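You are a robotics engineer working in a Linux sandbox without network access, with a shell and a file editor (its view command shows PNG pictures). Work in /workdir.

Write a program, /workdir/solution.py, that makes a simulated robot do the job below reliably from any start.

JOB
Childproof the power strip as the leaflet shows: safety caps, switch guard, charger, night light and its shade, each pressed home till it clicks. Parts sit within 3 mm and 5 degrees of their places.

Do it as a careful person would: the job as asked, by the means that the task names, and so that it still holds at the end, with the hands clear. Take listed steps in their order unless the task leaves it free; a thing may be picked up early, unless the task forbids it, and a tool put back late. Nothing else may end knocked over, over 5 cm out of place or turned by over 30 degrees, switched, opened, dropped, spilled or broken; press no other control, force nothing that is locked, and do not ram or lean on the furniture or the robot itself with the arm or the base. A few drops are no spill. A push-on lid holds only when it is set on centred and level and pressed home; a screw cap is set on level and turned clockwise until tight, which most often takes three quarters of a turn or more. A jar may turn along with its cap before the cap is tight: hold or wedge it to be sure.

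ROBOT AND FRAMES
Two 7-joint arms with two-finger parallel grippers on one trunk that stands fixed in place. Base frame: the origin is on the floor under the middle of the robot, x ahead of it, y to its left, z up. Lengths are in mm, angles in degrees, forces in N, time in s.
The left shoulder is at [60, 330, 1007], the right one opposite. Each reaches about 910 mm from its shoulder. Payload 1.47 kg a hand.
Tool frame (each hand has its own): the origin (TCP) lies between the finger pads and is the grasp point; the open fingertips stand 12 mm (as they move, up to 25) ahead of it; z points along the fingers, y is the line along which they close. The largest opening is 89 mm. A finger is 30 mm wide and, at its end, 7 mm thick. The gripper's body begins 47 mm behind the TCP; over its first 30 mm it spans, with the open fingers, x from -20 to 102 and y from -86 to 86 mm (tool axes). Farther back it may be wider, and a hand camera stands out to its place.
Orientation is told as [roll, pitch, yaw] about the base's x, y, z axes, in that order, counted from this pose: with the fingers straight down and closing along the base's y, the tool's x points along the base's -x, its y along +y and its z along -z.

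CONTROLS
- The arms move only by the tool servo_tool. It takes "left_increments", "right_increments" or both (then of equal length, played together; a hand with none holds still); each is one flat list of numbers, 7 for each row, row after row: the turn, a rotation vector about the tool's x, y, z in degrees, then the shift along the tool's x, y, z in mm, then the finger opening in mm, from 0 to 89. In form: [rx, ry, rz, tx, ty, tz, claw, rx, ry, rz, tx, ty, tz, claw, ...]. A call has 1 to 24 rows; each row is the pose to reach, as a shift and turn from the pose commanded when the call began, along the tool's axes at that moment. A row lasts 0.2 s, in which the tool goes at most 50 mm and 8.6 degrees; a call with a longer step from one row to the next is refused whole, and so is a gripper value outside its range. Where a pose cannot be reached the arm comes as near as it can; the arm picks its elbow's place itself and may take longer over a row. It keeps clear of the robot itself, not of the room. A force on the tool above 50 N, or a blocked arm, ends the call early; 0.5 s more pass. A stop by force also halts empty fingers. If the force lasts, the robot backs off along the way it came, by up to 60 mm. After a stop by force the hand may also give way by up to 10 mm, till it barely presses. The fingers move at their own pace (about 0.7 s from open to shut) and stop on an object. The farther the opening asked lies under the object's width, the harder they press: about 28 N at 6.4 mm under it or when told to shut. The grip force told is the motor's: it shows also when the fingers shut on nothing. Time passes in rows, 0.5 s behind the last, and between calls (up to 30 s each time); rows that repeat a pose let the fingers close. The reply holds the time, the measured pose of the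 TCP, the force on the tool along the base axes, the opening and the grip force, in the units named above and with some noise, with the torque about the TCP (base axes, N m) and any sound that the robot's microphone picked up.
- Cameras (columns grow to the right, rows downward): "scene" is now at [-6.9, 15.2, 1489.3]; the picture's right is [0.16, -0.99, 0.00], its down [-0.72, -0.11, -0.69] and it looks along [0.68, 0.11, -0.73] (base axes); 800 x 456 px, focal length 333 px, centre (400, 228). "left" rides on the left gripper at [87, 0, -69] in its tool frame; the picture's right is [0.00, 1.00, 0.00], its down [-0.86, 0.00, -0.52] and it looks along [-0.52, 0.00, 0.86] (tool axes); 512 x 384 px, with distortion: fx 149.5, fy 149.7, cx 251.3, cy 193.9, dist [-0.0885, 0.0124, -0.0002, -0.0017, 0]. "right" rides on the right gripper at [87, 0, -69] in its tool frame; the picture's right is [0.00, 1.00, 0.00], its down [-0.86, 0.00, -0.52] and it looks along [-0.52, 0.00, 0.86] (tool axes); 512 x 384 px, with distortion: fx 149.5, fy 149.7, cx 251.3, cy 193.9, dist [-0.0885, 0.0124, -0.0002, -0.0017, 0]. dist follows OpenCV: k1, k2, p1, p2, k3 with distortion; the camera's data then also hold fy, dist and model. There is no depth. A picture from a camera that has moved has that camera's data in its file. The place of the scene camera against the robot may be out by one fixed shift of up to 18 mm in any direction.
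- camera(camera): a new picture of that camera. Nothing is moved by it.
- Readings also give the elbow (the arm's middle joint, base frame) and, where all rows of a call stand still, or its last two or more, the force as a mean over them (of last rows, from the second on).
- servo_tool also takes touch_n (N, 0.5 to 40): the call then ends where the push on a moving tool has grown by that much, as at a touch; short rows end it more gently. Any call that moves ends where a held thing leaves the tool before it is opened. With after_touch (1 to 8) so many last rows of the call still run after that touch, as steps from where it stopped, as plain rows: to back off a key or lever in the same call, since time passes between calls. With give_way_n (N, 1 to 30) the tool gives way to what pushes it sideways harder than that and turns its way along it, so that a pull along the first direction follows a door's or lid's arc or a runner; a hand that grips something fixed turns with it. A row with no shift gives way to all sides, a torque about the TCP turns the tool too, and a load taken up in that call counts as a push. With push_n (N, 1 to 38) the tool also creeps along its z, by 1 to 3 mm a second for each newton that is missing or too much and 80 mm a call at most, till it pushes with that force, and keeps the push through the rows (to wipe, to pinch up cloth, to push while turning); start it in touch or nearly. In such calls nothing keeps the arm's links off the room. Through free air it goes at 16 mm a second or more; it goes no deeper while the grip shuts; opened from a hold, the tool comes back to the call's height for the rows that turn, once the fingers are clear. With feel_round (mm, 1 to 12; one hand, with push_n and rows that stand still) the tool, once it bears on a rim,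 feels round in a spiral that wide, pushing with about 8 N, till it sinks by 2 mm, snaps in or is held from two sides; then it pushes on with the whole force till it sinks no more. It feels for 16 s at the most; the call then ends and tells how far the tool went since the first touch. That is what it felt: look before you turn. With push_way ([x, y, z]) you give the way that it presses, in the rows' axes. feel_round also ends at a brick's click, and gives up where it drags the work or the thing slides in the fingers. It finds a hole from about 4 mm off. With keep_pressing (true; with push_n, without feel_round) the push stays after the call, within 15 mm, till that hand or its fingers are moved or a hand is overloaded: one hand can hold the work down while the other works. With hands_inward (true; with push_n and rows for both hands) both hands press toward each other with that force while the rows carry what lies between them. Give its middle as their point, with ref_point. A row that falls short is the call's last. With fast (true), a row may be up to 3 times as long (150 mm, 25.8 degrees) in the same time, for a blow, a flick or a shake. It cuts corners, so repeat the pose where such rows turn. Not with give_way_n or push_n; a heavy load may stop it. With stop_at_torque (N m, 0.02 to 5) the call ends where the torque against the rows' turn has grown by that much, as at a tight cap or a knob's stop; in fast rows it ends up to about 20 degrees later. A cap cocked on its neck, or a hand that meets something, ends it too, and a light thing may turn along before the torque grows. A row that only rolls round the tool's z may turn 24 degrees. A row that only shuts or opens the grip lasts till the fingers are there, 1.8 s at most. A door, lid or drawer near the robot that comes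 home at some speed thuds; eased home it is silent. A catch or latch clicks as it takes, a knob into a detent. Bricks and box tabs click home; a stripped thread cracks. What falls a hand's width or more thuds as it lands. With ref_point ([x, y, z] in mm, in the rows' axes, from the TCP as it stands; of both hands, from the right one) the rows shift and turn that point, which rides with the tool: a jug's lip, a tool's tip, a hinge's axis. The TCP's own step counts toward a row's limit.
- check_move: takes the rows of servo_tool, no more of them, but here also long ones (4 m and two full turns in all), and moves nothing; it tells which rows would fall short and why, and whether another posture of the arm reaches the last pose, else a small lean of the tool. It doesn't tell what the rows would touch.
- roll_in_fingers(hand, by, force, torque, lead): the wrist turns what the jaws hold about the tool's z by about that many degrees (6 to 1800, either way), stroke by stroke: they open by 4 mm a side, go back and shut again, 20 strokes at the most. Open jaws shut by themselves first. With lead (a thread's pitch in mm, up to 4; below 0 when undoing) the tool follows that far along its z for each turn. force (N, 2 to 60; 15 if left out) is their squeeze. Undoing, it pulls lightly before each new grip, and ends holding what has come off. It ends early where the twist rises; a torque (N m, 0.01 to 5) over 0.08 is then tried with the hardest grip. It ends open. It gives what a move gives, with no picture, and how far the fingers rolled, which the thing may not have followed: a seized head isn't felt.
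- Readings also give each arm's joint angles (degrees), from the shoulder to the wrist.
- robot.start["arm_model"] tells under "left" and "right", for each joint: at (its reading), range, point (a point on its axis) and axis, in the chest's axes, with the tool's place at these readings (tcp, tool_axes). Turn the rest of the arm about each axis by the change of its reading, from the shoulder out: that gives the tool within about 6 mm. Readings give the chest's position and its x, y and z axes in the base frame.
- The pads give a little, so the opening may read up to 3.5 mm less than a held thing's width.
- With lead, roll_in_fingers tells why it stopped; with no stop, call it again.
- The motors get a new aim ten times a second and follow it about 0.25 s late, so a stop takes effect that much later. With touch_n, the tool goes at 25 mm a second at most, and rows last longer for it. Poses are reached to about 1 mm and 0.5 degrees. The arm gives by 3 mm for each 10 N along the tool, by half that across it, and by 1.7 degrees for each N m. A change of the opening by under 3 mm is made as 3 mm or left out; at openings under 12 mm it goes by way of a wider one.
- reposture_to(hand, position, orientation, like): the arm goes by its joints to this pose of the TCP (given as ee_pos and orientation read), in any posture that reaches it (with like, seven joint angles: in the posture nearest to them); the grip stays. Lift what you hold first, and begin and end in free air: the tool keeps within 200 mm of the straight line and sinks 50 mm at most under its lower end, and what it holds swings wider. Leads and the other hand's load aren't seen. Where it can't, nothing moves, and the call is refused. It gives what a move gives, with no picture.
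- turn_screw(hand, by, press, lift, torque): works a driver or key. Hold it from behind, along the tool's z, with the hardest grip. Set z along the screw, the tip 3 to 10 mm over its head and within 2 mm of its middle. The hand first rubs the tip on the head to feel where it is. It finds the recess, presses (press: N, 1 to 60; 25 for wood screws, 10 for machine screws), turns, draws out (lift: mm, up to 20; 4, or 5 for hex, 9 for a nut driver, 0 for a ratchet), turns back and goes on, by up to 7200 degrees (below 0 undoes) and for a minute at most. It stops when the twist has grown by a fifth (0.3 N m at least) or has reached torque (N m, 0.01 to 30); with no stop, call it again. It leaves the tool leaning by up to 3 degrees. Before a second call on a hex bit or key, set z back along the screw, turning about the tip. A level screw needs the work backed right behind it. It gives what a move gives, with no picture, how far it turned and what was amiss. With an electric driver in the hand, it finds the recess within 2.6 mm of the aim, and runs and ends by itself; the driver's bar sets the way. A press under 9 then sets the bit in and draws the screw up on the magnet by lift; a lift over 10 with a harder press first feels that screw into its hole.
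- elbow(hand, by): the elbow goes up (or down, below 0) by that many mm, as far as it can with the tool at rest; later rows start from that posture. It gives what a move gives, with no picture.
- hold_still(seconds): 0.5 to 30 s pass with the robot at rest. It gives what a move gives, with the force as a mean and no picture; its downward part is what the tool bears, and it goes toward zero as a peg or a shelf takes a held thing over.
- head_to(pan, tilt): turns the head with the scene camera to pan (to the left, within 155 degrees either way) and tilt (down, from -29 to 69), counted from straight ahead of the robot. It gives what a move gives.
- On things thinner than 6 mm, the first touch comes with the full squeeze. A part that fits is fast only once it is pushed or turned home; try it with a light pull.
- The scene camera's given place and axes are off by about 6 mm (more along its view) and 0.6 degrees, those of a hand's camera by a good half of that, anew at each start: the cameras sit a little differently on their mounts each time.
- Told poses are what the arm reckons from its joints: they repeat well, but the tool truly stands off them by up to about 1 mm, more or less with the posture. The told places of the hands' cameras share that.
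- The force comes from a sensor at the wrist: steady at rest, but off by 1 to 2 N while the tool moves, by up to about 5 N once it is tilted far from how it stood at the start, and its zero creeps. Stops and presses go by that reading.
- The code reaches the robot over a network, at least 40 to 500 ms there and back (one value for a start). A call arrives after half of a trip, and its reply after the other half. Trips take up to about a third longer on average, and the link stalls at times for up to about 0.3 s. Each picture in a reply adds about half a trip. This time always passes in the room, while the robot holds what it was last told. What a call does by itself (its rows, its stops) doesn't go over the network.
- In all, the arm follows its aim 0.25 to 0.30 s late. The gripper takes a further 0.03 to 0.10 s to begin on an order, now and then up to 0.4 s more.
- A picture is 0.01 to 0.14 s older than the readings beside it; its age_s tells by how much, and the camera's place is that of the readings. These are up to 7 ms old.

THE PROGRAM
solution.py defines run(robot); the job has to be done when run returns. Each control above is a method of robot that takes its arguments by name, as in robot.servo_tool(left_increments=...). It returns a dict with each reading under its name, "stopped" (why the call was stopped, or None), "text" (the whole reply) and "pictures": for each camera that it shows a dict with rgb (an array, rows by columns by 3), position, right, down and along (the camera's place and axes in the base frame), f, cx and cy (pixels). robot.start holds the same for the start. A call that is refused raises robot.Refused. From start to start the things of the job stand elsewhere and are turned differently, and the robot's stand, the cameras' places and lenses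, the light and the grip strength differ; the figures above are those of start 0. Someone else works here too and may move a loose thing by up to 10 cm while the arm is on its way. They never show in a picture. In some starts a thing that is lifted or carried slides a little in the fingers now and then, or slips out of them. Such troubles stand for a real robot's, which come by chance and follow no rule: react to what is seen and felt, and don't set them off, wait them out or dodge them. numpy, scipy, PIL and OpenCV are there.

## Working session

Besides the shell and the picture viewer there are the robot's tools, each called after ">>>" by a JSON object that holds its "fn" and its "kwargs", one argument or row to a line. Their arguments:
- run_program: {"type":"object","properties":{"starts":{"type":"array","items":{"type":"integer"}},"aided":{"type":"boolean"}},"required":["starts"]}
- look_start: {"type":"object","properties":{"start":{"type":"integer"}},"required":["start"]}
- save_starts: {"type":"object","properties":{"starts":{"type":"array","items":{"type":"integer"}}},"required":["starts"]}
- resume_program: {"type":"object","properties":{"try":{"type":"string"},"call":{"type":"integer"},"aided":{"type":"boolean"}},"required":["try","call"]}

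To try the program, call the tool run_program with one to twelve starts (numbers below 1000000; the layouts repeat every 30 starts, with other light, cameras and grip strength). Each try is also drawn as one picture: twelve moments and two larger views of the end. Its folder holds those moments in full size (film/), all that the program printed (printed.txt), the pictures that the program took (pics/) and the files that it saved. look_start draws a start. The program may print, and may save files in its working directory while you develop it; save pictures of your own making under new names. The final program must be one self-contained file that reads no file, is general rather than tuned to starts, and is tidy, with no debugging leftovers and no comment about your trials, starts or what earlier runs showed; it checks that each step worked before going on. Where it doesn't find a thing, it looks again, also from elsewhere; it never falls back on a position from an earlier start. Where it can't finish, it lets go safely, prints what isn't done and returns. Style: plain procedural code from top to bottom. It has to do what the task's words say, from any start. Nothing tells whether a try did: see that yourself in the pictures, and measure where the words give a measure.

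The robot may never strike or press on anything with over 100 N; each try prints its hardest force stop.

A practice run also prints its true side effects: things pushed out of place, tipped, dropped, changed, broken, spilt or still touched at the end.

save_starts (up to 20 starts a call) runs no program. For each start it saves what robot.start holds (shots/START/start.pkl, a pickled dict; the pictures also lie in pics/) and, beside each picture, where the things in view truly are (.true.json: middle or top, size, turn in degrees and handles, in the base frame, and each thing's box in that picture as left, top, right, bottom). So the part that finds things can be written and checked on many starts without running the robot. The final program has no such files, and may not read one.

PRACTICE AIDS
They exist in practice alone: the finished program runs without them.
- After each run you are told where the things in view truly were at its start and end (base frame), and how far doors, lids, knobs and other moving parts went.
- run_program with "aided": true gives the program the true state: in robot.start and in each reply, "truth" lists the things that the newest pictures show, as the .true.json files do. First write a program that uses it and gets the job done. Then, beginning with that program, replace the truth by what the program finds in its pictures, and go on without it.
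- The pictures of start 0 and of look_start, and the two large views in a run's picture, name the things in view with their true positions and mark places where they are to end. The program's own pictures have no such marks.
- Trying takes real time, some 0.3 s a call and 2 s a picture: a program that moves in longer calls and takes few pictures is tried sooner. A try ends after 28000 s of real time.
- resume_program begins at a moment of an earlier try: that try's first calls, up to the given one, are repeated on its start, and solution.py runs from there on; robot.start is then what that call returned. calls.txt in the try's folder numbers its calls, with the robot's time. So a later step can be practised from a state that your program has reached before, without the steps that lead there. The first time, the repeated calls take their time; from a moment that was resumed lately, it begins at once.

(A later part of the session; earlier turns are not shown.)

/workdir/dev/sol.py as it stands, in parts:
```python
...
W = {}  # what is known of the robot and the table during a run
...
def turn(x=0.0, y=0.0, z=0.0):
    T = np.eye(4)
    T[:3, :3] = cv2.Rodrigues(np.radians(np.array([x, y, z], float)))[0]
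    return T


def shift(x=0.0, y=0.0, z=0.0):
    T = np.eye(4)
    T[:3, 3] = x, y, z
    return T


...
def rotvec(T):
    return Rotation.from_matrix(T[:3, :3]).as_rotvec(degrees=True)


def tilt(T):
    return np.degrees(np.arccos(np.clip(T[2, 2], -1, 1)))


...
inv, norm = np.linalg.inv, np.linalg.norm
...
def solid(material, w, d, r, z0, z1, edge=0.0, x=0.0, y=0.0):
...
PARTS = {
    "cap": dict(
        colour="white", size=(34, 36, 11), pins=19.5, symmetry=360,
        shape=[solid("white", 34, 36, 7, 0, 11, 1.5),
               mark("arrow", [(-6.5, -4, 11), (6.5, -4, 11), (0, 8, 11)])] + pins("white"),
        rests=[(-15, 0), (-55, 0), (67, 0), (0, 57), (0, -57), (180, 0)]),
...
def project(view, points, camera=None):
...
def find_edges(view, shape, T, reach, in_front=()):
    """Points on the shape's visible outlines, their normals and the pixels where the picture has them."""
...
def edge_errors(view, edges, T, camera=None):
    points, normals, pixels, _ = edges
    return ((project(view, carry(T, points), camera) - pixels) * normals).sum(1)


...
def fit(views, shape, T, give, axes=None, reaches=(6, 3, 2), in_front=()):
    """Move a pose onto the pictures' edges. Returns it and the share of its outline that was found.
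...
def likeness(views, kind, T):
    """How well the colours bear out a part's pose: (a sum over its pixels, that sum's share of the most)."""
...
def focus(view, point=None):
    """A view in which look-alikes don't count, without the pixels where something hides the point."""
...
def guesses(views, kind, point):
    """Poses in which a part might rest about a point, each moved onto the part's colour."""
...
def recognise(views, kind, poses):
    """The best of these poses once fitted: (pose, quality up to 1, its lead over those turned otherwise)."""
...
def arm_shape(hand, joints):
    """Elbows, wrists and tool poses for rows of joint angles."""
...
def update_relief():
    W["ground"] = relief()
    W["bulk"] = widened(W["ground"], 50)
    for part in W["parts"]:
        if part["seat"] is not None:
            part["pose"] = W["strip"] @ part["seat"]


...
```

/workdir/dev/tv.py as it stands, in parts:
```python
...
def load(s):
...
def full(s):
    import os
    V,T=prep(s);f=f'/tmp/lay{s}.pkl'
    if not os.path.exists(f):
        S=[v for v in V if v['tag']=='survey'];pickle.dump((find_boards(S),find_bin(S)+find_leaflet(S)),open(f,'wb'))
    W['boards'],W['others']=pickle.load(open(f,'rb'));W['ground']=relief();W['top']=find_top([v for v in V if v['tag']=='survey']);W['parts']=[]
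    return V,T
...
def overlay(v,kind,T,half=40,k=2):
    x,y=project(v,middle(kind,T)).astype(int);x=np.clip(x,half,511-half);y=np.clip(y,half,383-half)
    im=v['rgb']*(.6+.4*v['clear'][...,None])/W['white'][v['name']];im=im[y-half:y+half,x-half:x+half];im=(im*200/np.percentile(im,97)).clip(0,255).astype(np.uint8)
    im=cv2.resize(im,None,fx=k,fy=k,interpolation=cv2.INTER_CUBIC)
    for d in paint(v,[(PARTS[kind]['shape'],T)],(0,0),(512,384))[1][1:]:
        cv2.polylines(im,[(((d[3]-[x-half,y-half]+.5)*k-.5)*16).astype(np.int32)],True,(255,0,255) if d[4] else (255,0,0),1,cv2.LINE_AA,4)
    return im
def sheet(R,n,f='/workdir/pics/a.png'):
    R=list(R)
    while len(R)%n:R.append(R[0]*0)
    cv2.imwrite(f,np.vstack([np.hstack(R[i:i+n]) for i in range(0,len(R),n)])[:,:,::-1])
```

```bash
cd /workdir; cat > dev/t18.py <<'E'
from tv import *
np.set_printoptions(precision=0)
O=pickle.load(open('/workdir/runs/016_start2/out.pkl','rb'))
print('held',np.mean([o[3] for o in O if o[0]<170]),'free',np.mean([o[3] for o in O if o[0]>=170]))
rows=[]
for i,a,q,ok,got,w,t in O:
    e,wr,T=arm_shape('left',np.linspace(a,q,31));p=T[:,:3,3];u=(p[-1]-p[0])/norm(p[-1]-p[0]);s=np.clip((p-p[0])@u,0,norm(p[-1]-p[0]));dev=norm(p-p[0]-s[:,None]*u,axis=1).max()
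    sink=min(p[0,2],p[-1,2])-p[:,2].min();g=T[:,2,:3];ang=lambda x,y:np.degrees(np.arccos(np.clip(x@y,-1,1)))
    rows.append((ok,i<170,dev,sink,ang(g[0],g[-1]),max(ang(x,g[0]) for x in g),max(min(ang(x,g[0]),ang(x,g[-1])) for x in g),norm(rotvec(inv(T[0])@T[-1])),abs(q-a).max(),a[5],q[5],abs(got-q).max() if ok else -1))
R=np.array(rows,float)
for held in(1,0):
  for ok in(1,0):
    X=R[(R[:,0]==ok)&(R[:,1]==held)];print('held',held,'ok',ok,len(X))
    if len(X): print(np.percentile(X[:,2:],[0,10,50,90,100],axis=0))
E
cd dev; python t18.py
```

```text
held 0.891566265060241 free 0.9922480620155039
held 1 ok 1 148
[[  0.   0.   3.   3.   2.  10.   6. -79. -79.   0.]
 [  2.   0.  10.  11.   6.  27.  26.  30.  32.   0.]
 [ 14.   0.  29.  32.  18.  66.  63.  66.  66.   1.]
 [ 63.  15.  62.  63.  37. 151. 151.  95.  95.   4.]
 [308.  60.  96.  96.  67. 177. 269. 119. 119.  45.]]
held 1 ok 0 18
[[ 12.   0.   5.   5.   4.  49.  51. -57. -32.  -1.]
 [ 25.   0.  36.  37.  19.  60.  82. -57.  -5.  -1.]
 [123.   7.  61.  73.  42.  96. 124. -57.  59.  -1.]
 [257.  26.  85.  88.  54. 133. 160. -14.  88.  -1.]
 [261.  35.  95.  95.  61. 158. 183.  82.  94.  -1.]]
held 0 ok 1 128
[[  0.   0.   2.   2.   1.   5.   8. -39. -39.   0.]
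 [  2.   0.  10.  11.   6.  28.  31.  34.  34.   0.]
 [ 19.   0.  29.  31.  17.  76.  77.  66.  66.   1.]
 [ 91.  15.  65.  68.  39. 164. 180.  94.  94.   6.]
 [151.  92. 113. 113.  61. 179. 243. 125. 125.  23.]]
held 0 ok 0 1
[[ 77.  68.  54.  54.  39.  54. 112. 104.  16.  -1.]
 [ 77.  68.  54.  54.  39.  54. 112. 104.  16.  -1.]
 [ 77.  68.  54.  54.  39.  54. 112. 104.  16.  -1.]
 [ 77.  68.  54.  54.  39.  54. 112. 104.  16.  -1.]
 [ 77.  68.  54.  54.  39.  54. 112. 104.  16.  -1.]]
```

```bash
cd /workdir/dev; cat >> t18.py <<'E'
for o,r in zip(O,rows):
    if not o[3] or r[2]>190 or r[3]>45 or r[-1]>15 or min(r[-2],r[-3])<0:
        e,wr,T=arm_shape('left',np.linspace(o[1],o[2],31))
        print(o[0],'OK' if o[3] else 'NO',o[1],o[2],np.array(r[2:8]),'wristmin',wr.min(0),'t',round(o[6]))
E
python t18.py | tail -52
```

```text
 [ 77.  68.  54.  54.  39.  54. 112. 104.  16.  -1.]
 [ 77.  68.  54.  54.  39.  54. 112. 104.  16.  -1.]]
0 NO [ 35.   8.  18. 145.  94. -57. -33.] [-22.  31.  14.  78. -16.  89. -24.] [244.  19.  76.  76.  40.  85.] wristmin [ 254.   76. 1021.] t 217
1 NO [ 35.   8.  18. 145.  94. -57. -33.] [ 17.  13.  16. 121.  17.  22.  62.] [29.  0. 65. 65. 37. 65.] wristmin [ 254.   74. 1021.] t 217
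2 NO [ 35.   8.  18. 145.  94. -57. -33.] [ -6.  -3.  17. 128.   9.  44. 150.] [127.   3.  69.  86.  54. 132.] wristmin [ 254.   77. 1021.] t 217
3 NO [ 35.   8.  18. 145.  94. -57. -33.] [-12.  19.   8.  91.  -4.  72. 147.] [224.   7.  55.  85.  49. 133.] wristmin [ 254.   77. 1021.] t 217
4 NO [ 35.   8.  18. 145.  94. -57. -33.] [  6.  32.   5.  73. -12.  77. 105.] [256.   7.  48.  71.  47.  81.] wristmin [ 254.   64. 1021.] t 217
5 NO [ 35.   8.  18. 145.  94. -57. -33.] [ -2.  24.   0.  88. -12.  71. 111.] [233.   8.  45.  70.  45.  94.] wristmin [ 254.   76. 1021.] t 217
6 NO [ 35.   8.  18. 145.  94. -57. -33.] [-20.  34.  15.  71.  -8.  76. -87.] [261.   9.  56.  56.  29. 115.] wristmin [ 254.   74. 1021.] t 217
7 NO [ 35.   8.  18. 145.  94. -57. -33.] [-33.  45.  21.  62.  19.  94.  60.] [261.  33.  95.  95.  61. 106.] wristmin [ 254.   74. 1021.] t 217
8 NO [ 35.   8.  18. 145.  94. -57. -33.] [ 26. -10.   4. 148.  53. -15.  64.] [12.  0. 81. 81. 42. 88.] wristmin [ 254.   77. 1021.] t 217
9 NO [ 35.   8.  18. 145.  94. -57. -33.] [  4.  20.  16. 104.  23.  19. -85.] [55.  3. 37. 37. 18. 98.] wristmin [ 254.   74. 1021.] t 217
10 NO [ 35.   8.  18. 145.  94. -57. -33.] [  5. -16. -23. 140.  15.  47. 108.] [119.   1.  76.  81.  56. 127.] wristmin [ 254.   77. 1021.] t 217
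11 NO [ 35.   8.  18. 145.  94. -57. -33.] [-10.  -3.  17. 130.  33.  53.  81.] [ 93.  11.  82.  84.  54. 104.] wristmin [ 254.   77. 1021.] t 217
12 NO [ 35.   8.  18. 145.  94. -57. -33.] [ 60. -34. -66. 151.  20.  -0. -60.] [91.  0.  5.  5.  4. 49.] wristmin [ 254.   77. 1021.] t 217
14 NO [ 35.   8.  18. 145.  94. -57. -33.] [ -38.   15.   29.   97.    6.   88. -144.] [197.  18.  34.  36.  21. 158.] wristmin [ 254.   77. 1021.] t 217
15 OK [ 35.   8.  18. 145.  94. -57. -33.] [ 15.  12.  24. 130.  63. -14. -56.] [11.  4. 11. 11.  6. 49.] wristmin [ 254.   77. 1021.] t 221
16 NO [ 15.  11.  23. 132.  58. -14. -51.] [-10.  26.  14.  87. -49.  87. -60.] [ 58.  23.  91.  91.  44. 102.] wristmin [ 361.  104. 1064.] t 221
17 NO [ 15.  11.  23. 132.  58. -14. -51.] [  -4.   14.   30.  121.   24.   13. -103.] [16.  0. 39. 39. 20. 76.] wristmin [ 361.  104. 1064.] t 221
18 NO [ 15.  11.  23. 132.  58. -14. -51.] [  8.  25.  14.  83. -11.  64.  33.] [95.  0. 37. 37. 27. 50.] wristmin [ 361.  103. 1064.] t 221
19 OK [ 15.  11.  23. 132.  58. -14. -51.] [ 16.   8.   8. 128.  36.   8. -65.] [ 9.  0. 17. 17.  8. 30.] wristmin [ 361.  104. 1064.] t 223
29 NO [ 24.  33.  19.  78. -40.  82. -26.] [ 20.  -4.  24. 154.  42. -32. -21.] [175.  35.  83.  83.  41.  93.] wristmin [ 254.    6. 1041.] t 244
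59 OK [ -8.  10.  13. 105.   4.  73. -61.] [ 14.   5.  -9. 115.  50.  62.  75.] [ 15.   0.  45.  45.  27. 157.] wristmin [ 470.  290. 1192.] t 313
86 OK [ 38.   1. -42. 113.  -6.  71. 129.] [-32.  45.  53.  75. 146. -79.  33.] [308.  11.   6.  73.  67.  62.] wristmin [ 461.  265. 1153.] t 386
87 OK [-32.  44.  52.  75. 147. -79.  33.] [ -9.  24.  25.  97. 111. -31.  53.] [35. 12. 51. 51. 25. 55.] wristmin [ 547.  234. 1152.] t 388
88 OK [ -9.  25.  25.  97. 111. -32.  53.] [ 43.  38. -12.  60.   0. 110. 165.] [252.   1.  74.  74.  46.  80.] wristmin [ 514.  -12. 1151.] t 392
93 OK [  1.  -9.   4. 133. -61.  63. 114.] [ -8.  49.  37.  64.  22.  65. -87.] [ 63.  60.   4.  52.  48. 171.] wristmin [ 393.  201. 1149.] t 404
102 OK [  0.  20.  22.  98. -16.  71. -93.] [-19. -15.  42. 155.   4.  -3.  12.] [ 44.   0.  49.  49.  30. 120.] wristmin [ 296.  178. 1075.] t 426
103 OK [-19. -15.  42. 155.   4.  -4.  11.] [ -0.  15.  23. 106.  -5.  40.  65.] [22.  0. 38. 38. 20. 57.] wristmin [ 296.  174. 1075.] t 428
105 OK [ 27.  34.  -2.  81. -45.  60.  93.] [-24.  11.  14. 114.  60.  57.  69.] [ 63.  50.  92.  92.  46. 111.] wristmin [ 484.   90. 1152.] t 433
118 OK [-7. 42. 20. 65. 12. 96. 50.] [ 43. -36. -33. 165.  68. -39. 117.] [133.   0.  24.  29.  28. 155.] wristmin [ 253.  234. 1099.] t 467
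119 OK [ 42. -36. -32. 166.  67. -39. 118.] [-29.  16.  26. 104.  37.  73.  66.] [ 75.   5.  15.  24.  17. 112.] wristmin [ 251.  308. 1097.] t 470
151 OK [-10.   7.  14. 121. -71.  42. -75.] [   1.  -24.  -35.  157.  -96.   -8. -111.] [55.  0.  3.  7.  7. 42.] wristmin [ 250.  306. 1101.] t 560
152 OK [  -2.  -24.  -33.  157.  -96.   -9. -110.] [ -9.   3. -12. 115. -46.  45. -42.] [ 12.   0.  39.  39.  21. 113.] wristmin [ 250.  472. 1102.] t 562
182 OK [-22.   6.   9. 115.  39.  70.  64.] [  0.  14.  15. 115. -77.  56. -63.] [ 94.  59.  19.  32.  32. 139.] wristmin [ 466.  229. 1126.] t 638
201 OK [-28.  35.  20.  75.  -2.  88. -38.] [ -5.  -1.  55. 159.  46. -39. -18.] [144.   7.  64.  64.  32.  68.] wristmin [ 222.  130. 1011.] t 692
202 OK [ -1.  -1.  50. 159.  47. -39. -18.] [ 19. -17. -17. 142. -63.  35.  87.] [40.  0. 13. 24. 15. 55.] wristmin [ 222.  141. 1012.] t 695
220 OK [  4.  -7.  -5. 127.   9.  55.  74.] [-68.  28.  95. 120. -57.  75. -66.] [ 97.  88.  20.  20.  19. 164.] wristmin [ 413.  233. 1122.] t 746
222 OK [-68.  27.  95. 120. -56.  74. -66.] [ 16. -15.   7. 143. -50.  35. -93.] [77. 76. 12. 15. 12. 40.] wristmin [ 329.  184. 1105.] t 749
223 OK [ 16. -15.   7. 143. -50.  35. -93.] [ 75. -45. -91. 142.  17.  -5. -72.] [133.   0.  95.  97.  61. 149.] wristmin [ 329.  213. 1055.] t 752
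224 OK [ 75. -46. -92. 142.  11.  -6. -68.] [-18.  20.  28. 106.  41.  83.  54.] [151.   0. 113. 113.  59. 130.] wristmin [ 357.  288. 1049.] t 755
231 NO [ -58.   49.   79.   88.  -43.  104. -166.] [  32.  -28.  -33.  158.  -42.   16. -150.] [77. 68. 54. 54. 39. 54.] wristmin [ 289.  267. 1105.] t 771
232 OK [ -58.   49.   79.   88.  -43.  104. -166.] [ 50.  -2. -20. 128.  37.  33. -66.] [116.  92.  12.  12.  12. 121.] wristmin [ 376.  135. 1108.] t 775
234 OK [  4.   7.  11. 105.  -9.  87. 158.] [-78.  29.  96. 116. -29.  60.  -9.] [ 72.  70.  10.  26.  18. 179.] wristmin [ 457.  223. 1166.] t 784
235 OK [-78.  28.  96. 117. -29.  60.  -9.] [ -18.   -3.   23.  122.   -2.   60. -102.] [66. 57. 13. 15.  6. 70.] wristmin [ 434.  285. 1151.] t 787
251 OK [ -9.   2.  47. 112. -21.  65. -90.] [ -32.   20.   22.  115. -109.  -37. -114.] [132.   0.  34.  38.  19.  93.] wristmin [ 382.   86. 1085.] t 831
252 OK [ -31.   20.   21.  115. -109.  -37. -115.] [  22.   32.   11.   88.  -45.   40. -111.] [96.  0. 17. 17.  8. 56.] wristmin [ 495.   61. 1084.] t 834
261 OK [  8.  24.   5.  90.  25.  73. -76.] [ 42.  -2. -54. 119. -13.  72. 135.] [ 30.   5.  16.  33.  23. 137.] wristmin [ 437.  219. 1187.] t 859
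262 OK [ 19.  -1. -31. 119. -13.  72. 134.] [  1.  -5.  -9. 163.  12. -37.  -6.] [ 57.  41.  43.  43.  30. 129.] wristmin [ 282.  363. 1012.] t 862
263 OK [ -6.  -5.  -3. 164.  11. -37.  -5.] [-10.   2.   5. 145.  10.  -2.  12.] [ 7.  0. 27. 27. 13. 27.] wristmin [ 281.  356. 1012.] t 864
264 OK [ -4.   2.  -1. 144.  11.  -2.  11.] [-17.  35.  10.  63.  -6. 110.  -0.] [49.  4. 62. 62. 31. 66.] wristmin [ 376.  355. 1056.] t 867
288 OK [-21.  12.  27. 107.   6.  52. -51.] [-70.  -1.  83. 118. -31.  86. 132.] [ 20.   0.  24.  24.  17. 164.] wristmin [ 441.  240. 1189.] t 926
```

```bash
cd /workdir/dev; python - <<'E'
from tv import *
np.set_printoptions(precision=0)
O=pickle.load(open('/workdir/runs/016_start2/out.pkl','rb'))
print([(o[0],o[5]) for o in O[::12]])
for o in O[12:32]:
    e,wr,T=arm_shape('left',np.linspace(o[1],o[2],31))
    print(o[0],o[3],T[0,:3,3],T[-1,:3,3],'lean',round(180-tilt(T[0])),round(180-tilt(T[-1])),'elbow',e[0],e[-1],'wrist',wr[0],wr[-1],'roll',T[0,2,:2].round(2)*100,T[-1,2,:2].round(2)*100)
E
```

```text
[(0, 35.9), (12, 35.9), (25, 35.9), (37, 35.9), (50, 35.9), (62, 0.0), (74, 0.0), (87, 0.0), (99, 0.0), (111, 0.0), (123, 0.0), (135, 0.0), (148, 0.0), (160, 0.0), (172, 59.9), (184, 59.9), (196, 59.9), (208, 59.9), (220, 59.9), (233, 59.9), (245, 59.9), (257, 59.9), (269, 59.9), (281, 59.9), (293, 59.9)]
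12 False [459. 211. 940.] [553. 363. 976.] lean 57 52 elbow [ 127.  264. 1289.] [  29.  479. 1263.] wrist [ 254.   77. 1021.] [ 327.  394. 1098.] roll [84.  0.] [79.  0.]
14 False [459. 211. 940.] [520. 382. 979.] lean 57 23 elbow [ 127.  264. 1289.] [ 170.  384. 1278.] wrist [ 254.   77. 1021.] [ 514.  440. 1230.] roll [84.  0.] [38.  0.]
15 True [459. 211. 940.] [577.  70. 926.] lean 57 46 elbow [ 127.  264. 1289.] [ 157.  282. 1284.] wrist [ 254.   77. 1021.] [ 363.   98. 1068.] roll [84.  0.] [72.  0.]
16 False [577.  70. 925.] [606. 486. 984.] lean 46 46 elbow [ 155.  283. 1285.] [ 236.  347. 1247.] wrist [ 361.  104. 1064.] [ 580.  324. 1184.] roll [72.  0.] [-71.   0.]
17 False [577.  70. 925.] [617.  67. 939.] lean 46 37 elbow [ 155.  283. 1285.] [ 177.  312. 1280.] wrist [ 361.  104. 1064.] [ 442.  163. 1103.] roll [72.  0.] [ 30. -52.]
18 False [577.  70. 925.] [662. 148. 984.] lean 46 9 elbow [ 155.  283. 1285.] [ 228.  295. 1250.] wrist [ 361.  104. 1064.] [ 555.  172. 1218.] roll [72.  0.] [16. -0.]
19 True [577.  70. 925.] [606. 116. 934.] lean 46 38 elbow [ 155.  283. 1285.] [ 148.  298. 1290.] wrist [ 361.  104. 1064.] [ 414.  177. 1095.] roll [72.  0.] [ 57. -23.]
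20 True [607. 117. 934.] [605.  77. 933.] lean 38 23 elbow [ 149.  299. 1289.] [ 172.  295. 1280.] wrist [ 414.  178. 1094.] [ 457.  156. 1130.] roll [ 57. -23.] [ 16. -36.]
21 True [605.  78. 933.] [623. 190. 957.] lean 23 1 elbow [ 172.  295. 1280.] [ 213.  305. 1261.] wrist [ 458.  156. 1130.] [ 546.  212. 1202.] roll [ 16. -36.] [ 2. -0.]
22 True [624. 191. 957.] [589. 273. 927.] lean 1 18 elbow [ 213.  304. 1261.] [ 224.  355. 1254.] wrist [ 547.  212. 1202.] [ 566.  333. 1177.] roll [ 2. -0.] [-4. 31.]
23 True [589. 273. 927.] [667. 238. 935.] lean 18 23 elbow [ 224.  354. 1255.] [ 237.  294. 1243.] wrist [ 565.  334. 1177.] [ 563.  188. 1166.] roll [-4. 31.] [-36. -13.]
24 True [667. 238. 935.] [ 576.  244. 1045.] lean 23 30 elbow [ 238.  294. 1243.] [ 107.  314. 1301.] wrist [ 564.  187. 1166.] [ 433.  194. 1255.] roll [-37. -13.] [-49.   5.]
25 True [ 575.  243. 1045.] [ 576.  339. 1005.] lean 29 36 elbow [ 106.  314. 1301.] [ 193.  288. 1270.] wrist [ 433.  194. 1255.] [ 534.  215. 1227.] roll [-49.   5.] [ 10. -57.]
26 True [ 576.  338. 1005.] [518.  38. 997.] lean 36 46 elbow [ 192.  286. 1270.] [  84.  283. 1300.] wrist [ 533.  214. 1227.] [ 331.   68. 1173.] roll [ 10. -57.] [-72.   0.]
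27 True [518.  37. 997.] [615.  17. 943.] lean 46 34 elbow [  92.  290. 1300.] [ 261.  202. 1185.] wrist [ 333.   67. 1175.] [ 505.  -50. 1167.] roll [-72.  -0.] [-56.   0.]
28 True [616.  18. 943.] [604.  65. 954.] lean 34 31 elbow [ 260.  200. 1185.] [ 239.  235. 1225.] wrist [ 506.  -50. 1167.] [ 501.    5. 1183.] roll [-56.   0.] [-40. -31.]
29 False [604.  66. 954.] [497.  96. 968.] lean 30 57 elbow [ 238.  233. 1225.] [  80.  300. 1303.] wrist [ 502.    6. 1183.] [ 254.  144. 1041.] roll [-40. -31.] [84.  0.]
30 True [604.  66. 954.] [628. 159. 958.] lean 30 24 elbow [ 238.  233. 1225.] [ 247.  266. 1229.] wrist [ 502.    6. 1183.] [ 555.   99. 1198.] roll [-40. -31.] [-31. -27.]
31 True [628. 158. 958.] [612. 130. 949.] lean 24 6 elbow [ 247.  266. 1230.] [ 212.  299. 1261.] wrist [ 554.   99. 1198.] [ 534.  179. 1190.] roll [-30. -27.] [-10.  -0.]
32 True [612. 130. 948.] [613. 102. 949.] lean 6 3 elbow [ 211.  294. 1261.] [ 223.  284. 1252.] wrist [ 534.  178. 1190.] [ 540.  144. 1194.] roll [-10.  -0.] [-3.  3.]
```

View /workdir/runs/015_start2/film.png

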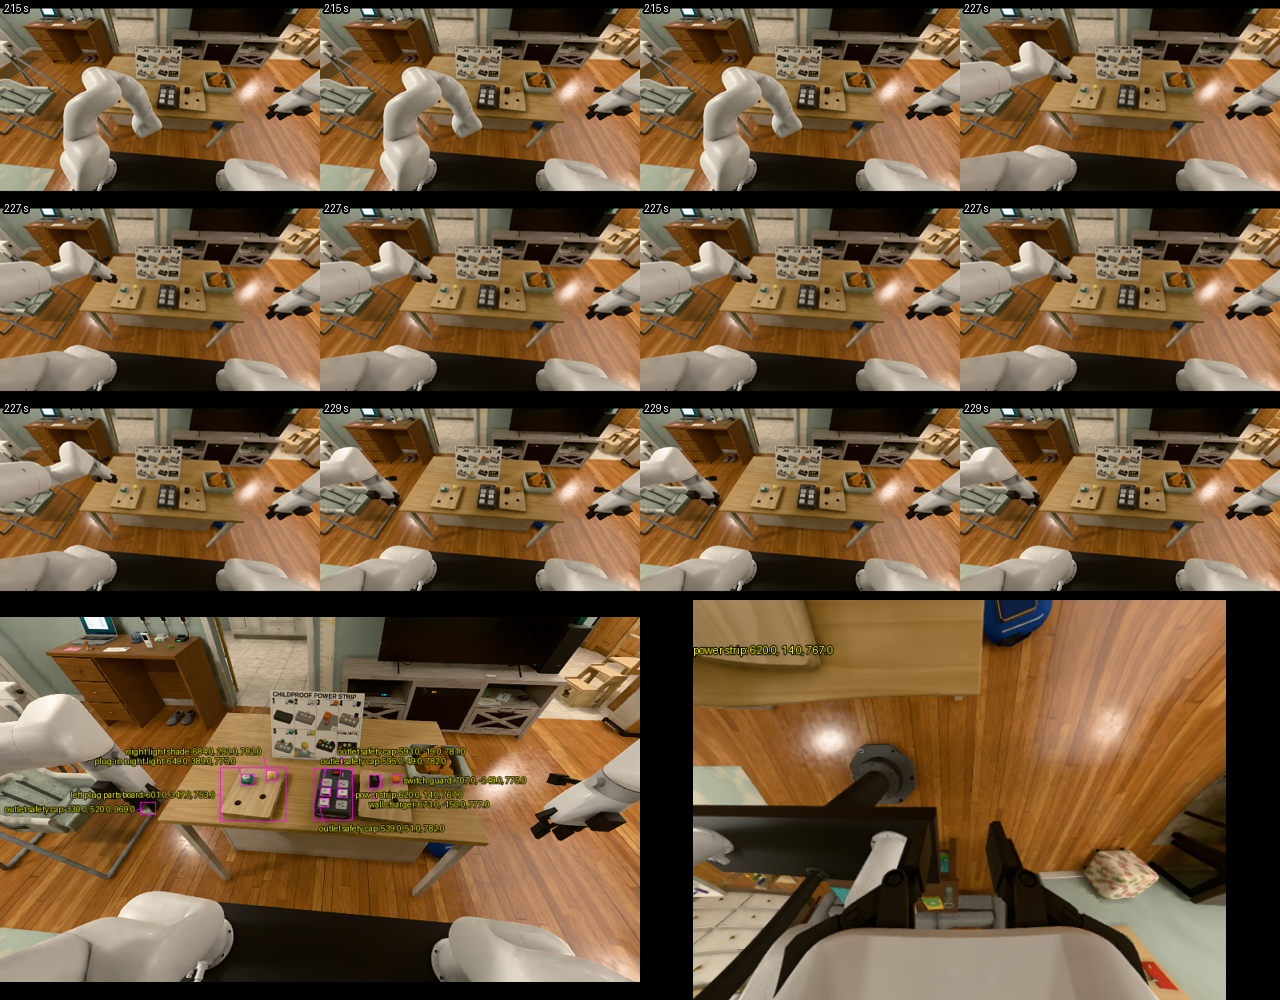

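```bash
cd /workdir/dev; python - <<'E'
from tv import *
np.set_printoptions(precision=0)
O=pickle.load(open('/workdir/runs/016_start2/out.pkl','rb'))
a=np.array([34.6,8.5,18.2,144.6,93.8,-57.1,-32.7]);b=np.array([3.6,-34.5,-31.7,137.7,-18.1,73.4,-18.])
O=[(-1,a,a+.4*(b-a),False,0,36),(-2,a,a+.3*(b-a),True,0,36),(-3,a+.3*(b-a),b,False,0,36),(-4,a+.25*(b-a),a+.5*(b-a),True,0,36)]+O
for o in O:
    if o[5]!=35.9 and o[0]>0 and not 30<o[5]<40: continue
    e,wr,T=arm_shape('left',np.linspace(o[1],o[2],31));w=rotvec(inv(T[0])@T[-1]);f=np.linspace(0,1,31)
    S=[T[0]@turn(*(w*x)) for x in f];od=max(norm(rotvec(inv(s)@t)) for s,t in zip(S,T))
    pd=norm(T[:,:3,3]-(T[0,:3,3]+f[:,None]*(T[-1,:3,3]-T[0,:3,3])),axis=1).max()
    print(o[0],int(o[3]),'od %.0f pd %.0f dq %.0f dq56 %.0f %.0f'%(od,pd,abs(o[1]-o[2]).max(),*abs(o[1]-o[2])[4:6]),'minq6 %.0f'%min(o[1][5],o[2][5]),'maxq4 %.0f'%max(o[1][3],o[2][3]),'lean',[round(180-tilt(T[i])) for i in(0,15,30)],end=' | ' if o[0]%2 else '\n')
E
```

```text
-1 0 od 5 pd 33 dq 52 dq56 45 52 minq6 -57 maxq4 145 lean [57, 54, 50] | -2 1 od 3 pd 18 dq 39 dq56 34 39 minq6 -57 maxq4 145 lean [57, 54, 53]
-3 0 od 15 pd 109 dq 91 dq56 78 91 minq6 -18 maxq4 143 lean [53, 36, 0] | -4 1 od 2 pd 15 dq 33 dq56 28 33 minq6 -24 maxq4 143 lean [54, 51, 46]
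0 0 od 37 pd 296 dq 146 dq56 109 146 minq6 -57 maxq4 145 lean [57, 40, 19]
1 0 od 25 pd 91 dq 94 dq56 77 79 minq6 -57 maxq4 145 lean [57, 48, 27] | 2 0 od 43 pd 135 dq 183 dq56 85 101 minq6 -57 maxq4 145 lean [57, 45, 12]
3 0 od 55 pd 235 dq 180 dq56 98 129 minq6 -57 maxq4 145 lean [57, 44, 2] | 4 0 od 54 pd 258 dq 138 dq56 106 134 minq6 -57 maxq4 145 lean [57, 45, 9]
5 0 od 52 pd 248 dq 144 dq56 106 128 minq6 -57 maxq4 145 lean [57, 43, 11] | 6 0 od 25 pd 273 dq 133 dq56 102 133 minq6 -57 maxq4 145 lean [57, 46, 0]
7 0 od 38 pd 267 dq 151 dq56 75 151 minq6 -57 maxq4 145 lean [57, 47, 38] | 8 0 od 9 pd 23 dq 96 dq56 41 42 minq6 -57 maxq4 148 lean [57, 55, 52]
9 0 od 12 pd 89 dq 76 dq56 71 76 minq6 -57 maxq4 145 lean [57, 52, 40] | 10 0 od 31 pd 132 dq 141 dq56 79 104 minq6 -57 maxq4 145 lean [57, 45, 19]
11 0 od 30 pd 110 dq 114 dq56 61 110 minq6 -57 maxq4 145 lean [57, 41, 25] | 12 0 od 7 pd 101 dq 85 dq56 74 57 minq6 -57 maxq4 151 lean [57, 61, 52]
14 0 od 8 pd 233 dq 145 dq56 87 145 minq6 -57 maxq4 145 lean [57, 41, 23]
15 1 od 3 pd 18 dq 43 dq56 30 43 minq6 -57 maxq4 145 lean [57, 49, 46] | 16 0 od 29 pd 179 dq 107 dq56 107 102 minq6 -14 maxq4 132 lean [46, 18, 46]
17 0 od 1 pd 17 dq 51 dq56 34 27 minq6 -14 maxq4 132 lean [46, 43, 37] | 18 0 od 23 pd 110 dq 84 dq56 69 79 minq6 -14 maxq4 132 lean [46, 35, 9]
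19 1 od 1 pd 9 dq 22 dq56 22 22 minq6 -14 maxq4 132 lean [46, 43, 38] | 20 1 od 2 pd 15 dq 35 dq56 35 21 minq6 7 maxq4 128 lean [38, 31, 23]
21 1 od 5 pd 10 dq 91 dq56 4 38 minq6 29 maxq4 115 lean [23, 12, 1] | 22 1 od 3 pd 6 dq 52 dq56 11 9 minq6 67 maxq4 93 lean [1, 9, 18]
23 1 od 2 pd 19 dq 38 dq56 38 11 minq6 65 maxq4 93 lean [18, 8, 23] | 24 1 od 3 pd 16 dq 40 dq56 1 3 minq6 62 maxq4 111 lean [23, 30, 30]
25 1 od 9 pd 6 dq 143 dq56 2 24 minq6 62 maxq4 111 lean [29, 31, 36] | 26 1 od 24 pd 49 dq 123 dq56 27 43 minq6 43 maxq4 124 lean [36, 35, 46]
27 1 od 12 pd 74 dq 62 dq56 10 45 minq6 45 maxq4 124 lean [46, 34, 34] | 28 1 od 0 pd 2 dq 38 dq56 6 6 minq6 83 maxq4 78 lean [34, 32, 31]
29 0 od 26 pd 175 dq 115 dq56 81 115 minq6 -32 maxq4 154 lean [30, 25, 57] | 30 1 od 0 pd 2 dq 9 dq56 9 1 minq6 82 maxq4 78 lean [30, 27, 24]
31 1 od 11 pd 10 dq 143 dq56 30 21 minq6 62 maxq4 94 lean [24, 9, 6] | 32 1 od 0 pd 0 dq 41 dq56 5 4 minq6 62 maxq4 94 lean [6, 4, 3]
33 1 od 12 pd 53 dq 72 dq56 42 58 minq6 8 maxq4 128 lean [3, 27, 42] | 34 1 od 4 pd 15 dq 50 dq56 21 31 minq6 8 maxq4 128 lean [41, 33, 23]
35 1 od 3 pd 19 dq 49 dq56 3 49 minq6 39 maxq4 114 lean [23, 23, 38] | 36 1 od 0 pd 1 dq 16 dq56 9 4 minq6 88 maxq4 92 lean [38, 35, 33]
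37 1 od 5 pd 33 dq 67 dq56 22 6 minq6 85 maxq4 106 lean [33, 22, 21] | 38 1 od 5 pd 63 dq 63 dq56 28 45 minq6 40 maxq4 135 lean [21, 23, 33]
39 1 od 5 pd 14 dq 96 dq56 18 14 minq6 40 maxq4 135 lean [34, 26, 19] | 41 1 od 13 pd 82 dq 135 dq56 5 14 minq6 54 maxq4 128 lean [19, 18, 5] | 42 1 od 3 pd 21 dq 43 dq56 23 14 minq6 67 maxq4 128 lean [5, 5, 10]
43 1 od 4 pd 11 dq 40 dq56 26 1 minq6 81 maxq4 115 lean [10, 14, 26] | 44 1 od 19 pd 39 dq 150 dq56 36 52 minq6 31 maxq4 123 lean [27, 6, 23]
45 1 od 9 pd 39 dq 62 dq56 27 58 minq6 30 maxq4 123 lean [22, 21, 49] | 46 1 od 20 pd 72 dq 107 dq56 3 75 minq6 14 maxq4 119 lean [49, 24, 38]
47 1 od 7 pd 37 dq 139 dq56 42 40 minq6 13 maxq4 124 lean [38, 23, 7] | 48 1 od 1 pd 0 dq 44 dq56 10 1 minq6 53 maxq4 127 lean [7, 8, 9]
49 1 od 2 pd 5 dq 30 dq56 11 5 minq6 48 maxq4 126 lean [9, 11, 18] | 50 1 od 2 pd 10 dq 43 dq56 4 43 minq6 48 maxq4 107 lean [18, 9, 16]
51 1 od 4 pd 7 dq 81 dq56 5 28 minq6 63 maxq4 105 lean [16, 9, 7] | 52 1 od 5 pd 22 dq 49 dq56 0 49 minq6 63 maxq4 105 lean [7, 22, 44]
53 1 od 2 pd 78 dq 96 dq56 1 96 minq6 15 maxq4 162 lean [43, 6, 42] | 54 1 od 20 pd 58 dq 71 dq56 6 56 minq6 15 maxq4 162 lean [43, 19, 17]
55 1 od 2 pd 21 dq 39 dq56 26 39 minq6 33 maxq4 120 lean [17, 24, 34] | 56 1 od 7 pd 38 dq 63 dq56 20 63 minq6 33 maxq4 120 lean [34, 29, 43]
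57 1 od 0 pd 5 dq 12 dq56 9 12 minq6 84 maxq4 98 lean [43, 33, 24] | 58 1 od 3 pd 4 dq 66 dq56 6 11 minq6 73 maxq4 105 lean [24, 17, 10]
```

```bash
cd /workdir/dev; cat > ev.py <<'E'
from tv import *
import glob
def events(run):
    d=glob.glob(f'/workdir/runs/{run}*')[0];return [pickle.loads(e) for e in pickle.load(open(d+'/views.pkl','rb'))]
def restore(e):
    W.clear();W.update(e['state']);W['parts']=[dict(p) for p in W['parts']];update_relief()
    v=dict(e['view']);v['rgb']=v['rgb'].astype(np.float32);return v
def pick_ev(E,a,b): return [e for e in E if a<=e['n']<=b]
def big(v,c,half=50,k=3):
    x,y=project(v,np.array(c,float)).astype(int);x=np.clip(x,half,511-half);y=np.clip(y,half,383-half)
    return cv2.resize(v['rgb'][y-half:y+half,x-half:x+half].astype(np.uint8),None,fx=k,fy=k,interpolation=cv2.INTER_CUBIC)
E
cat > t19.py <<'E'
from ev import *
E=pick_ev(events('013'),613,632);R=[];R2=[];R3=[];vs=[]
for e in E:
    v=restore(e);t=[t for t in e['truth'] if t['name'].endswith('light')][0];c=np.array(t['centre']);print(e['n'],e['where'],t['centre'],t['yaw'])
    P=shift(*c)@turn(z=t['yaw'])@shift(z=-9.5);f=focus(v,c);vs.append(f)
    R.append(big(v,c));R2.append(overlay(v,'light',P,50,3));R3.append(big(dict(v,rgb=np.dstack([f['maps'][k] for k in('dot','teal','white')])*255*(.5+.5*f['clear'][...,None])),c))
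    print([np.round(likeness([f],'light',P@turn(z=a)),2) for a in(0,90,180,270)],fit([f],PARTS['light']['shape'],P,(8,8,.5,0,0,10))[1]);r=recognise([f],'light',guesses([f],'light',c));print(r[0][:3,3],rotvec(r[0]),r[1:])
sheet(R+R2+R3,len(R))
E
python t19.py
```

```text
617 ['run', 'advance', 'inspect', 'look'] [649.0, 389.0, 775.0] -96.0
[array([6175.11,    0.76], dtype=float32), array([5859.3 ,    0.73], dtype=float32), array([6175.11,    0.76], dtype=float32), array([5956.11,    0.74], dtype=float32)] 0.8270676691729323
[646.57 390.44 763.76] [  7.83  -6.04 165.35] (np.float64(0.4732824427480916), np.float64(117.68534653059396))
619 ['run', 'advance', 'inspect', 'look'] [649.0, 389.0, 775.0] -96.0
[array([4551.67,    0.76], dtype=float32), array([4486.26,    0.75], dtype=float32), array([4551.67,    0.76], dtype=float32), array([4547.27,    0.76], dtype=float32)] 0.9242424242424242
[648.43 389.63 763.19] [  0.1    0.47 -96.56] (np.float32(0.8274903), np.float64(287.1295891964073))
621 ['run', 'advance', 'inspect', 'look'] [649.0, 389.0, 775.0] -96.0
[array([4371.11,    0.73], dtype=float32), array([4254.57,    0.71], dtype=float32), array([4371.11,    0.73], dtype=float32), array([4254.57,    0.71], dtype=float32)] 0.9230769230769231
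[650.04 387.62 763.19] [ -0.6   -0.16 -96.24] (np.float32(0.82706803), np.float64(83.440505027771))
624 ['run', 'run', 'advance', 'pick'] [649.0, 389.0, 775.0] -96.0
[array([1294.3 ,    0.77], dtype=float32), array([1284.04,    0.76], dtype=float32), array([1277.88,    0.76], dtype=float32), array([1284.04,    0.76], dtype=float32)] 0.918918918918919
[648.7  388.72 765.5 ] [ -0.    -0.   -96.13] (np.float32(0.78099656), np.float64(15.144863059304043))
631 ['run', 'run', 'advance', 'install'] [648.0, -22.0, 839.0] 88.0
[array([1145.28,    0.4 ], dtype=float32), array([1157.62,    0.41], dtype=float32), array([977.28,   0.34], dtype=float32), array([1157.62,    0.41], dtype=float32)] 0.56
[667.18 -22.23 819.42] [  -2.74 -134.98   -1.14] (np.float64(0.44285714285714284), np.float64(0.651456560407496))
```

View /workdir/pics/a.png

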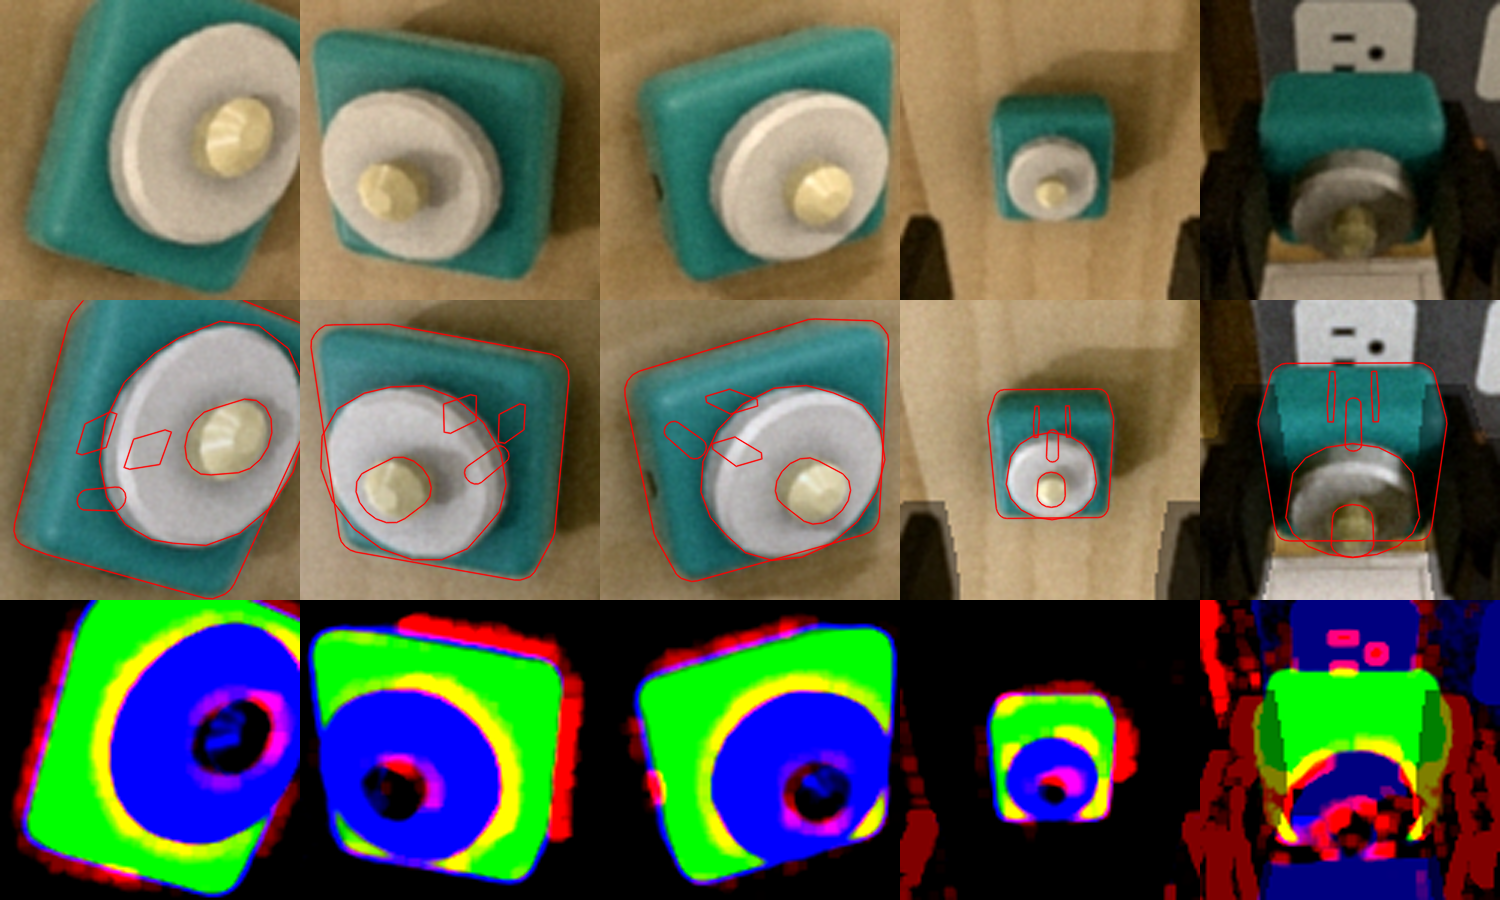

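```bash
cd /workdir/dev; cat > t20.py <<'E'
from ev import *
import copy
data=dict(light=[],charger=[],cap=[],guard=[])
for s in STARTS:
    V,T=full(s)
    for t in T:
        k=t['name'].split()[-1];vs=[v for v in V if v['tag'][0]=='part' and v['tag'][1]==t]
        if k in data and len(vs)==2 and t['tilt'] in(0,90) and len(data[k])<10:
            c=np.array(t['centre']);vs=[focus(v,c) for v in vs];P=recognise(vs,k,guesses(vs,k,c))[0];data[k].append((copy.deepcopy(W['mount']),vs,P))
for k in data:
    w,d,h=PARTS[k]['size'];mat=PARTS[k]['shape'][0][0]
    for r in dict(light=(4,5.5,7),charger=(4,5.5,7),cap=(6,7,8.5),guard=(1.5,2.5,4))[k]:
        o=''
        for e in dict(light=(2,3,4,5),charger=(2,3,4,5),cap=(1,1.5,2.5,3.5),guard=(.5,1.5,2.5))[k]:
            sh=[solid(mat,w,d,r,0,h,e)]+PARTS[k]['shape'][1:];er=[]
            for m,vs,P in data[k]:
                W['mount']=m;Q,sha=fit(vs,sh,P,(3,3,.1,0,0,3),reaches=(2,2))
                er+=[edge_errors(v,find_edges(v,sh[:1],Q,2),Q) for v in vs]
            er=np.concatenate(er);o+=' | e%.1f med %.2f abs %.3f'%(e,np.median(er),np.minimum(abs(er),1).mean())
        print(k,'r',r,o)
E
python t20.py
```

```text
light r 4  | e2.0 med 0.51 abs 0.543 | e3.0 med 0.33 abs 0.435 | e4.0 med 0.11 abs 0.340 | e5.0 med -0.04 abs 0.355
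light r 5.5  | e2.0 med 0.42 abs 0.528 | e3.0 med 0.20 abs 0.415 | e4.0 med 0.01 abs 0.338 | e5.0 med -0.15 abs 0.380
light r 7  | e2.0 med 0.32 abs 0.544 | e3.0 med 0.13 abs 0.439 | e4.0 med -0.04 abs 0.392 | e5.0 med -0.21 abs 0.447
charger r 4  | e2.0 med 0.24 abs 0.347 | e3.0 med 0.02 abs 0.259 | e4.0 med -0.14 abs 0.339 | e5.0 med -0.26 abs 0.465
charger r 5.5  | e2.0 med 0.15 abs 0.383 | e3.0 med -0.05 abs 0.330 | e4.0 med -0.23 abs 0.417 | e5.0 med -0.30 abs 0.507
charger r 7  | e2.0 med 0.11 abs 0.443 | e3.0 med -0.06 abs 0.392 | e4.0 med -0.22 abs 0.458 | e5.0 med -0.28 abs 0.515
cap r 6  | e1.0 med 0.31 abs 0.374 | e1.5 med 0.19 abs 0.300 | e2.5 med 0.03 abs 0.256 | e3.5 med -0.14 abs 0.319
cap r 7  | e1.0 med 0.22 abs 0.293 | e1.5 med 0.12 abs 0.232 | e2.5 med -0.05 abs 0.227 | e3.5 med -0.20 abs 0.332
cap r 8.5  | e1.0 med 0.12 abs 0.294 | e1.5 med 0.03 abs 0.272 | e2.5 med -0.17 abs 0.327 | e3.5 med -0.37 abs 0.446
guard r 1.5  | e0.5 med 0.33 abs 0.427 | e1.5 med 0.16 abs 0.305 | e2.5 med -0.00 abs 0.276
guard r 2.5  | e0.5 med 0.32 abs 0.408 | e1.5 med 0.13 abs 0.285 | e2.5 med -0.02 abs 0.273
guard r 4  | e0.5 med 0.28 abs 0.403 | e1.5 med 0.10 abs 0.303 | e2.5 med -0.05 abs 0.304
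```

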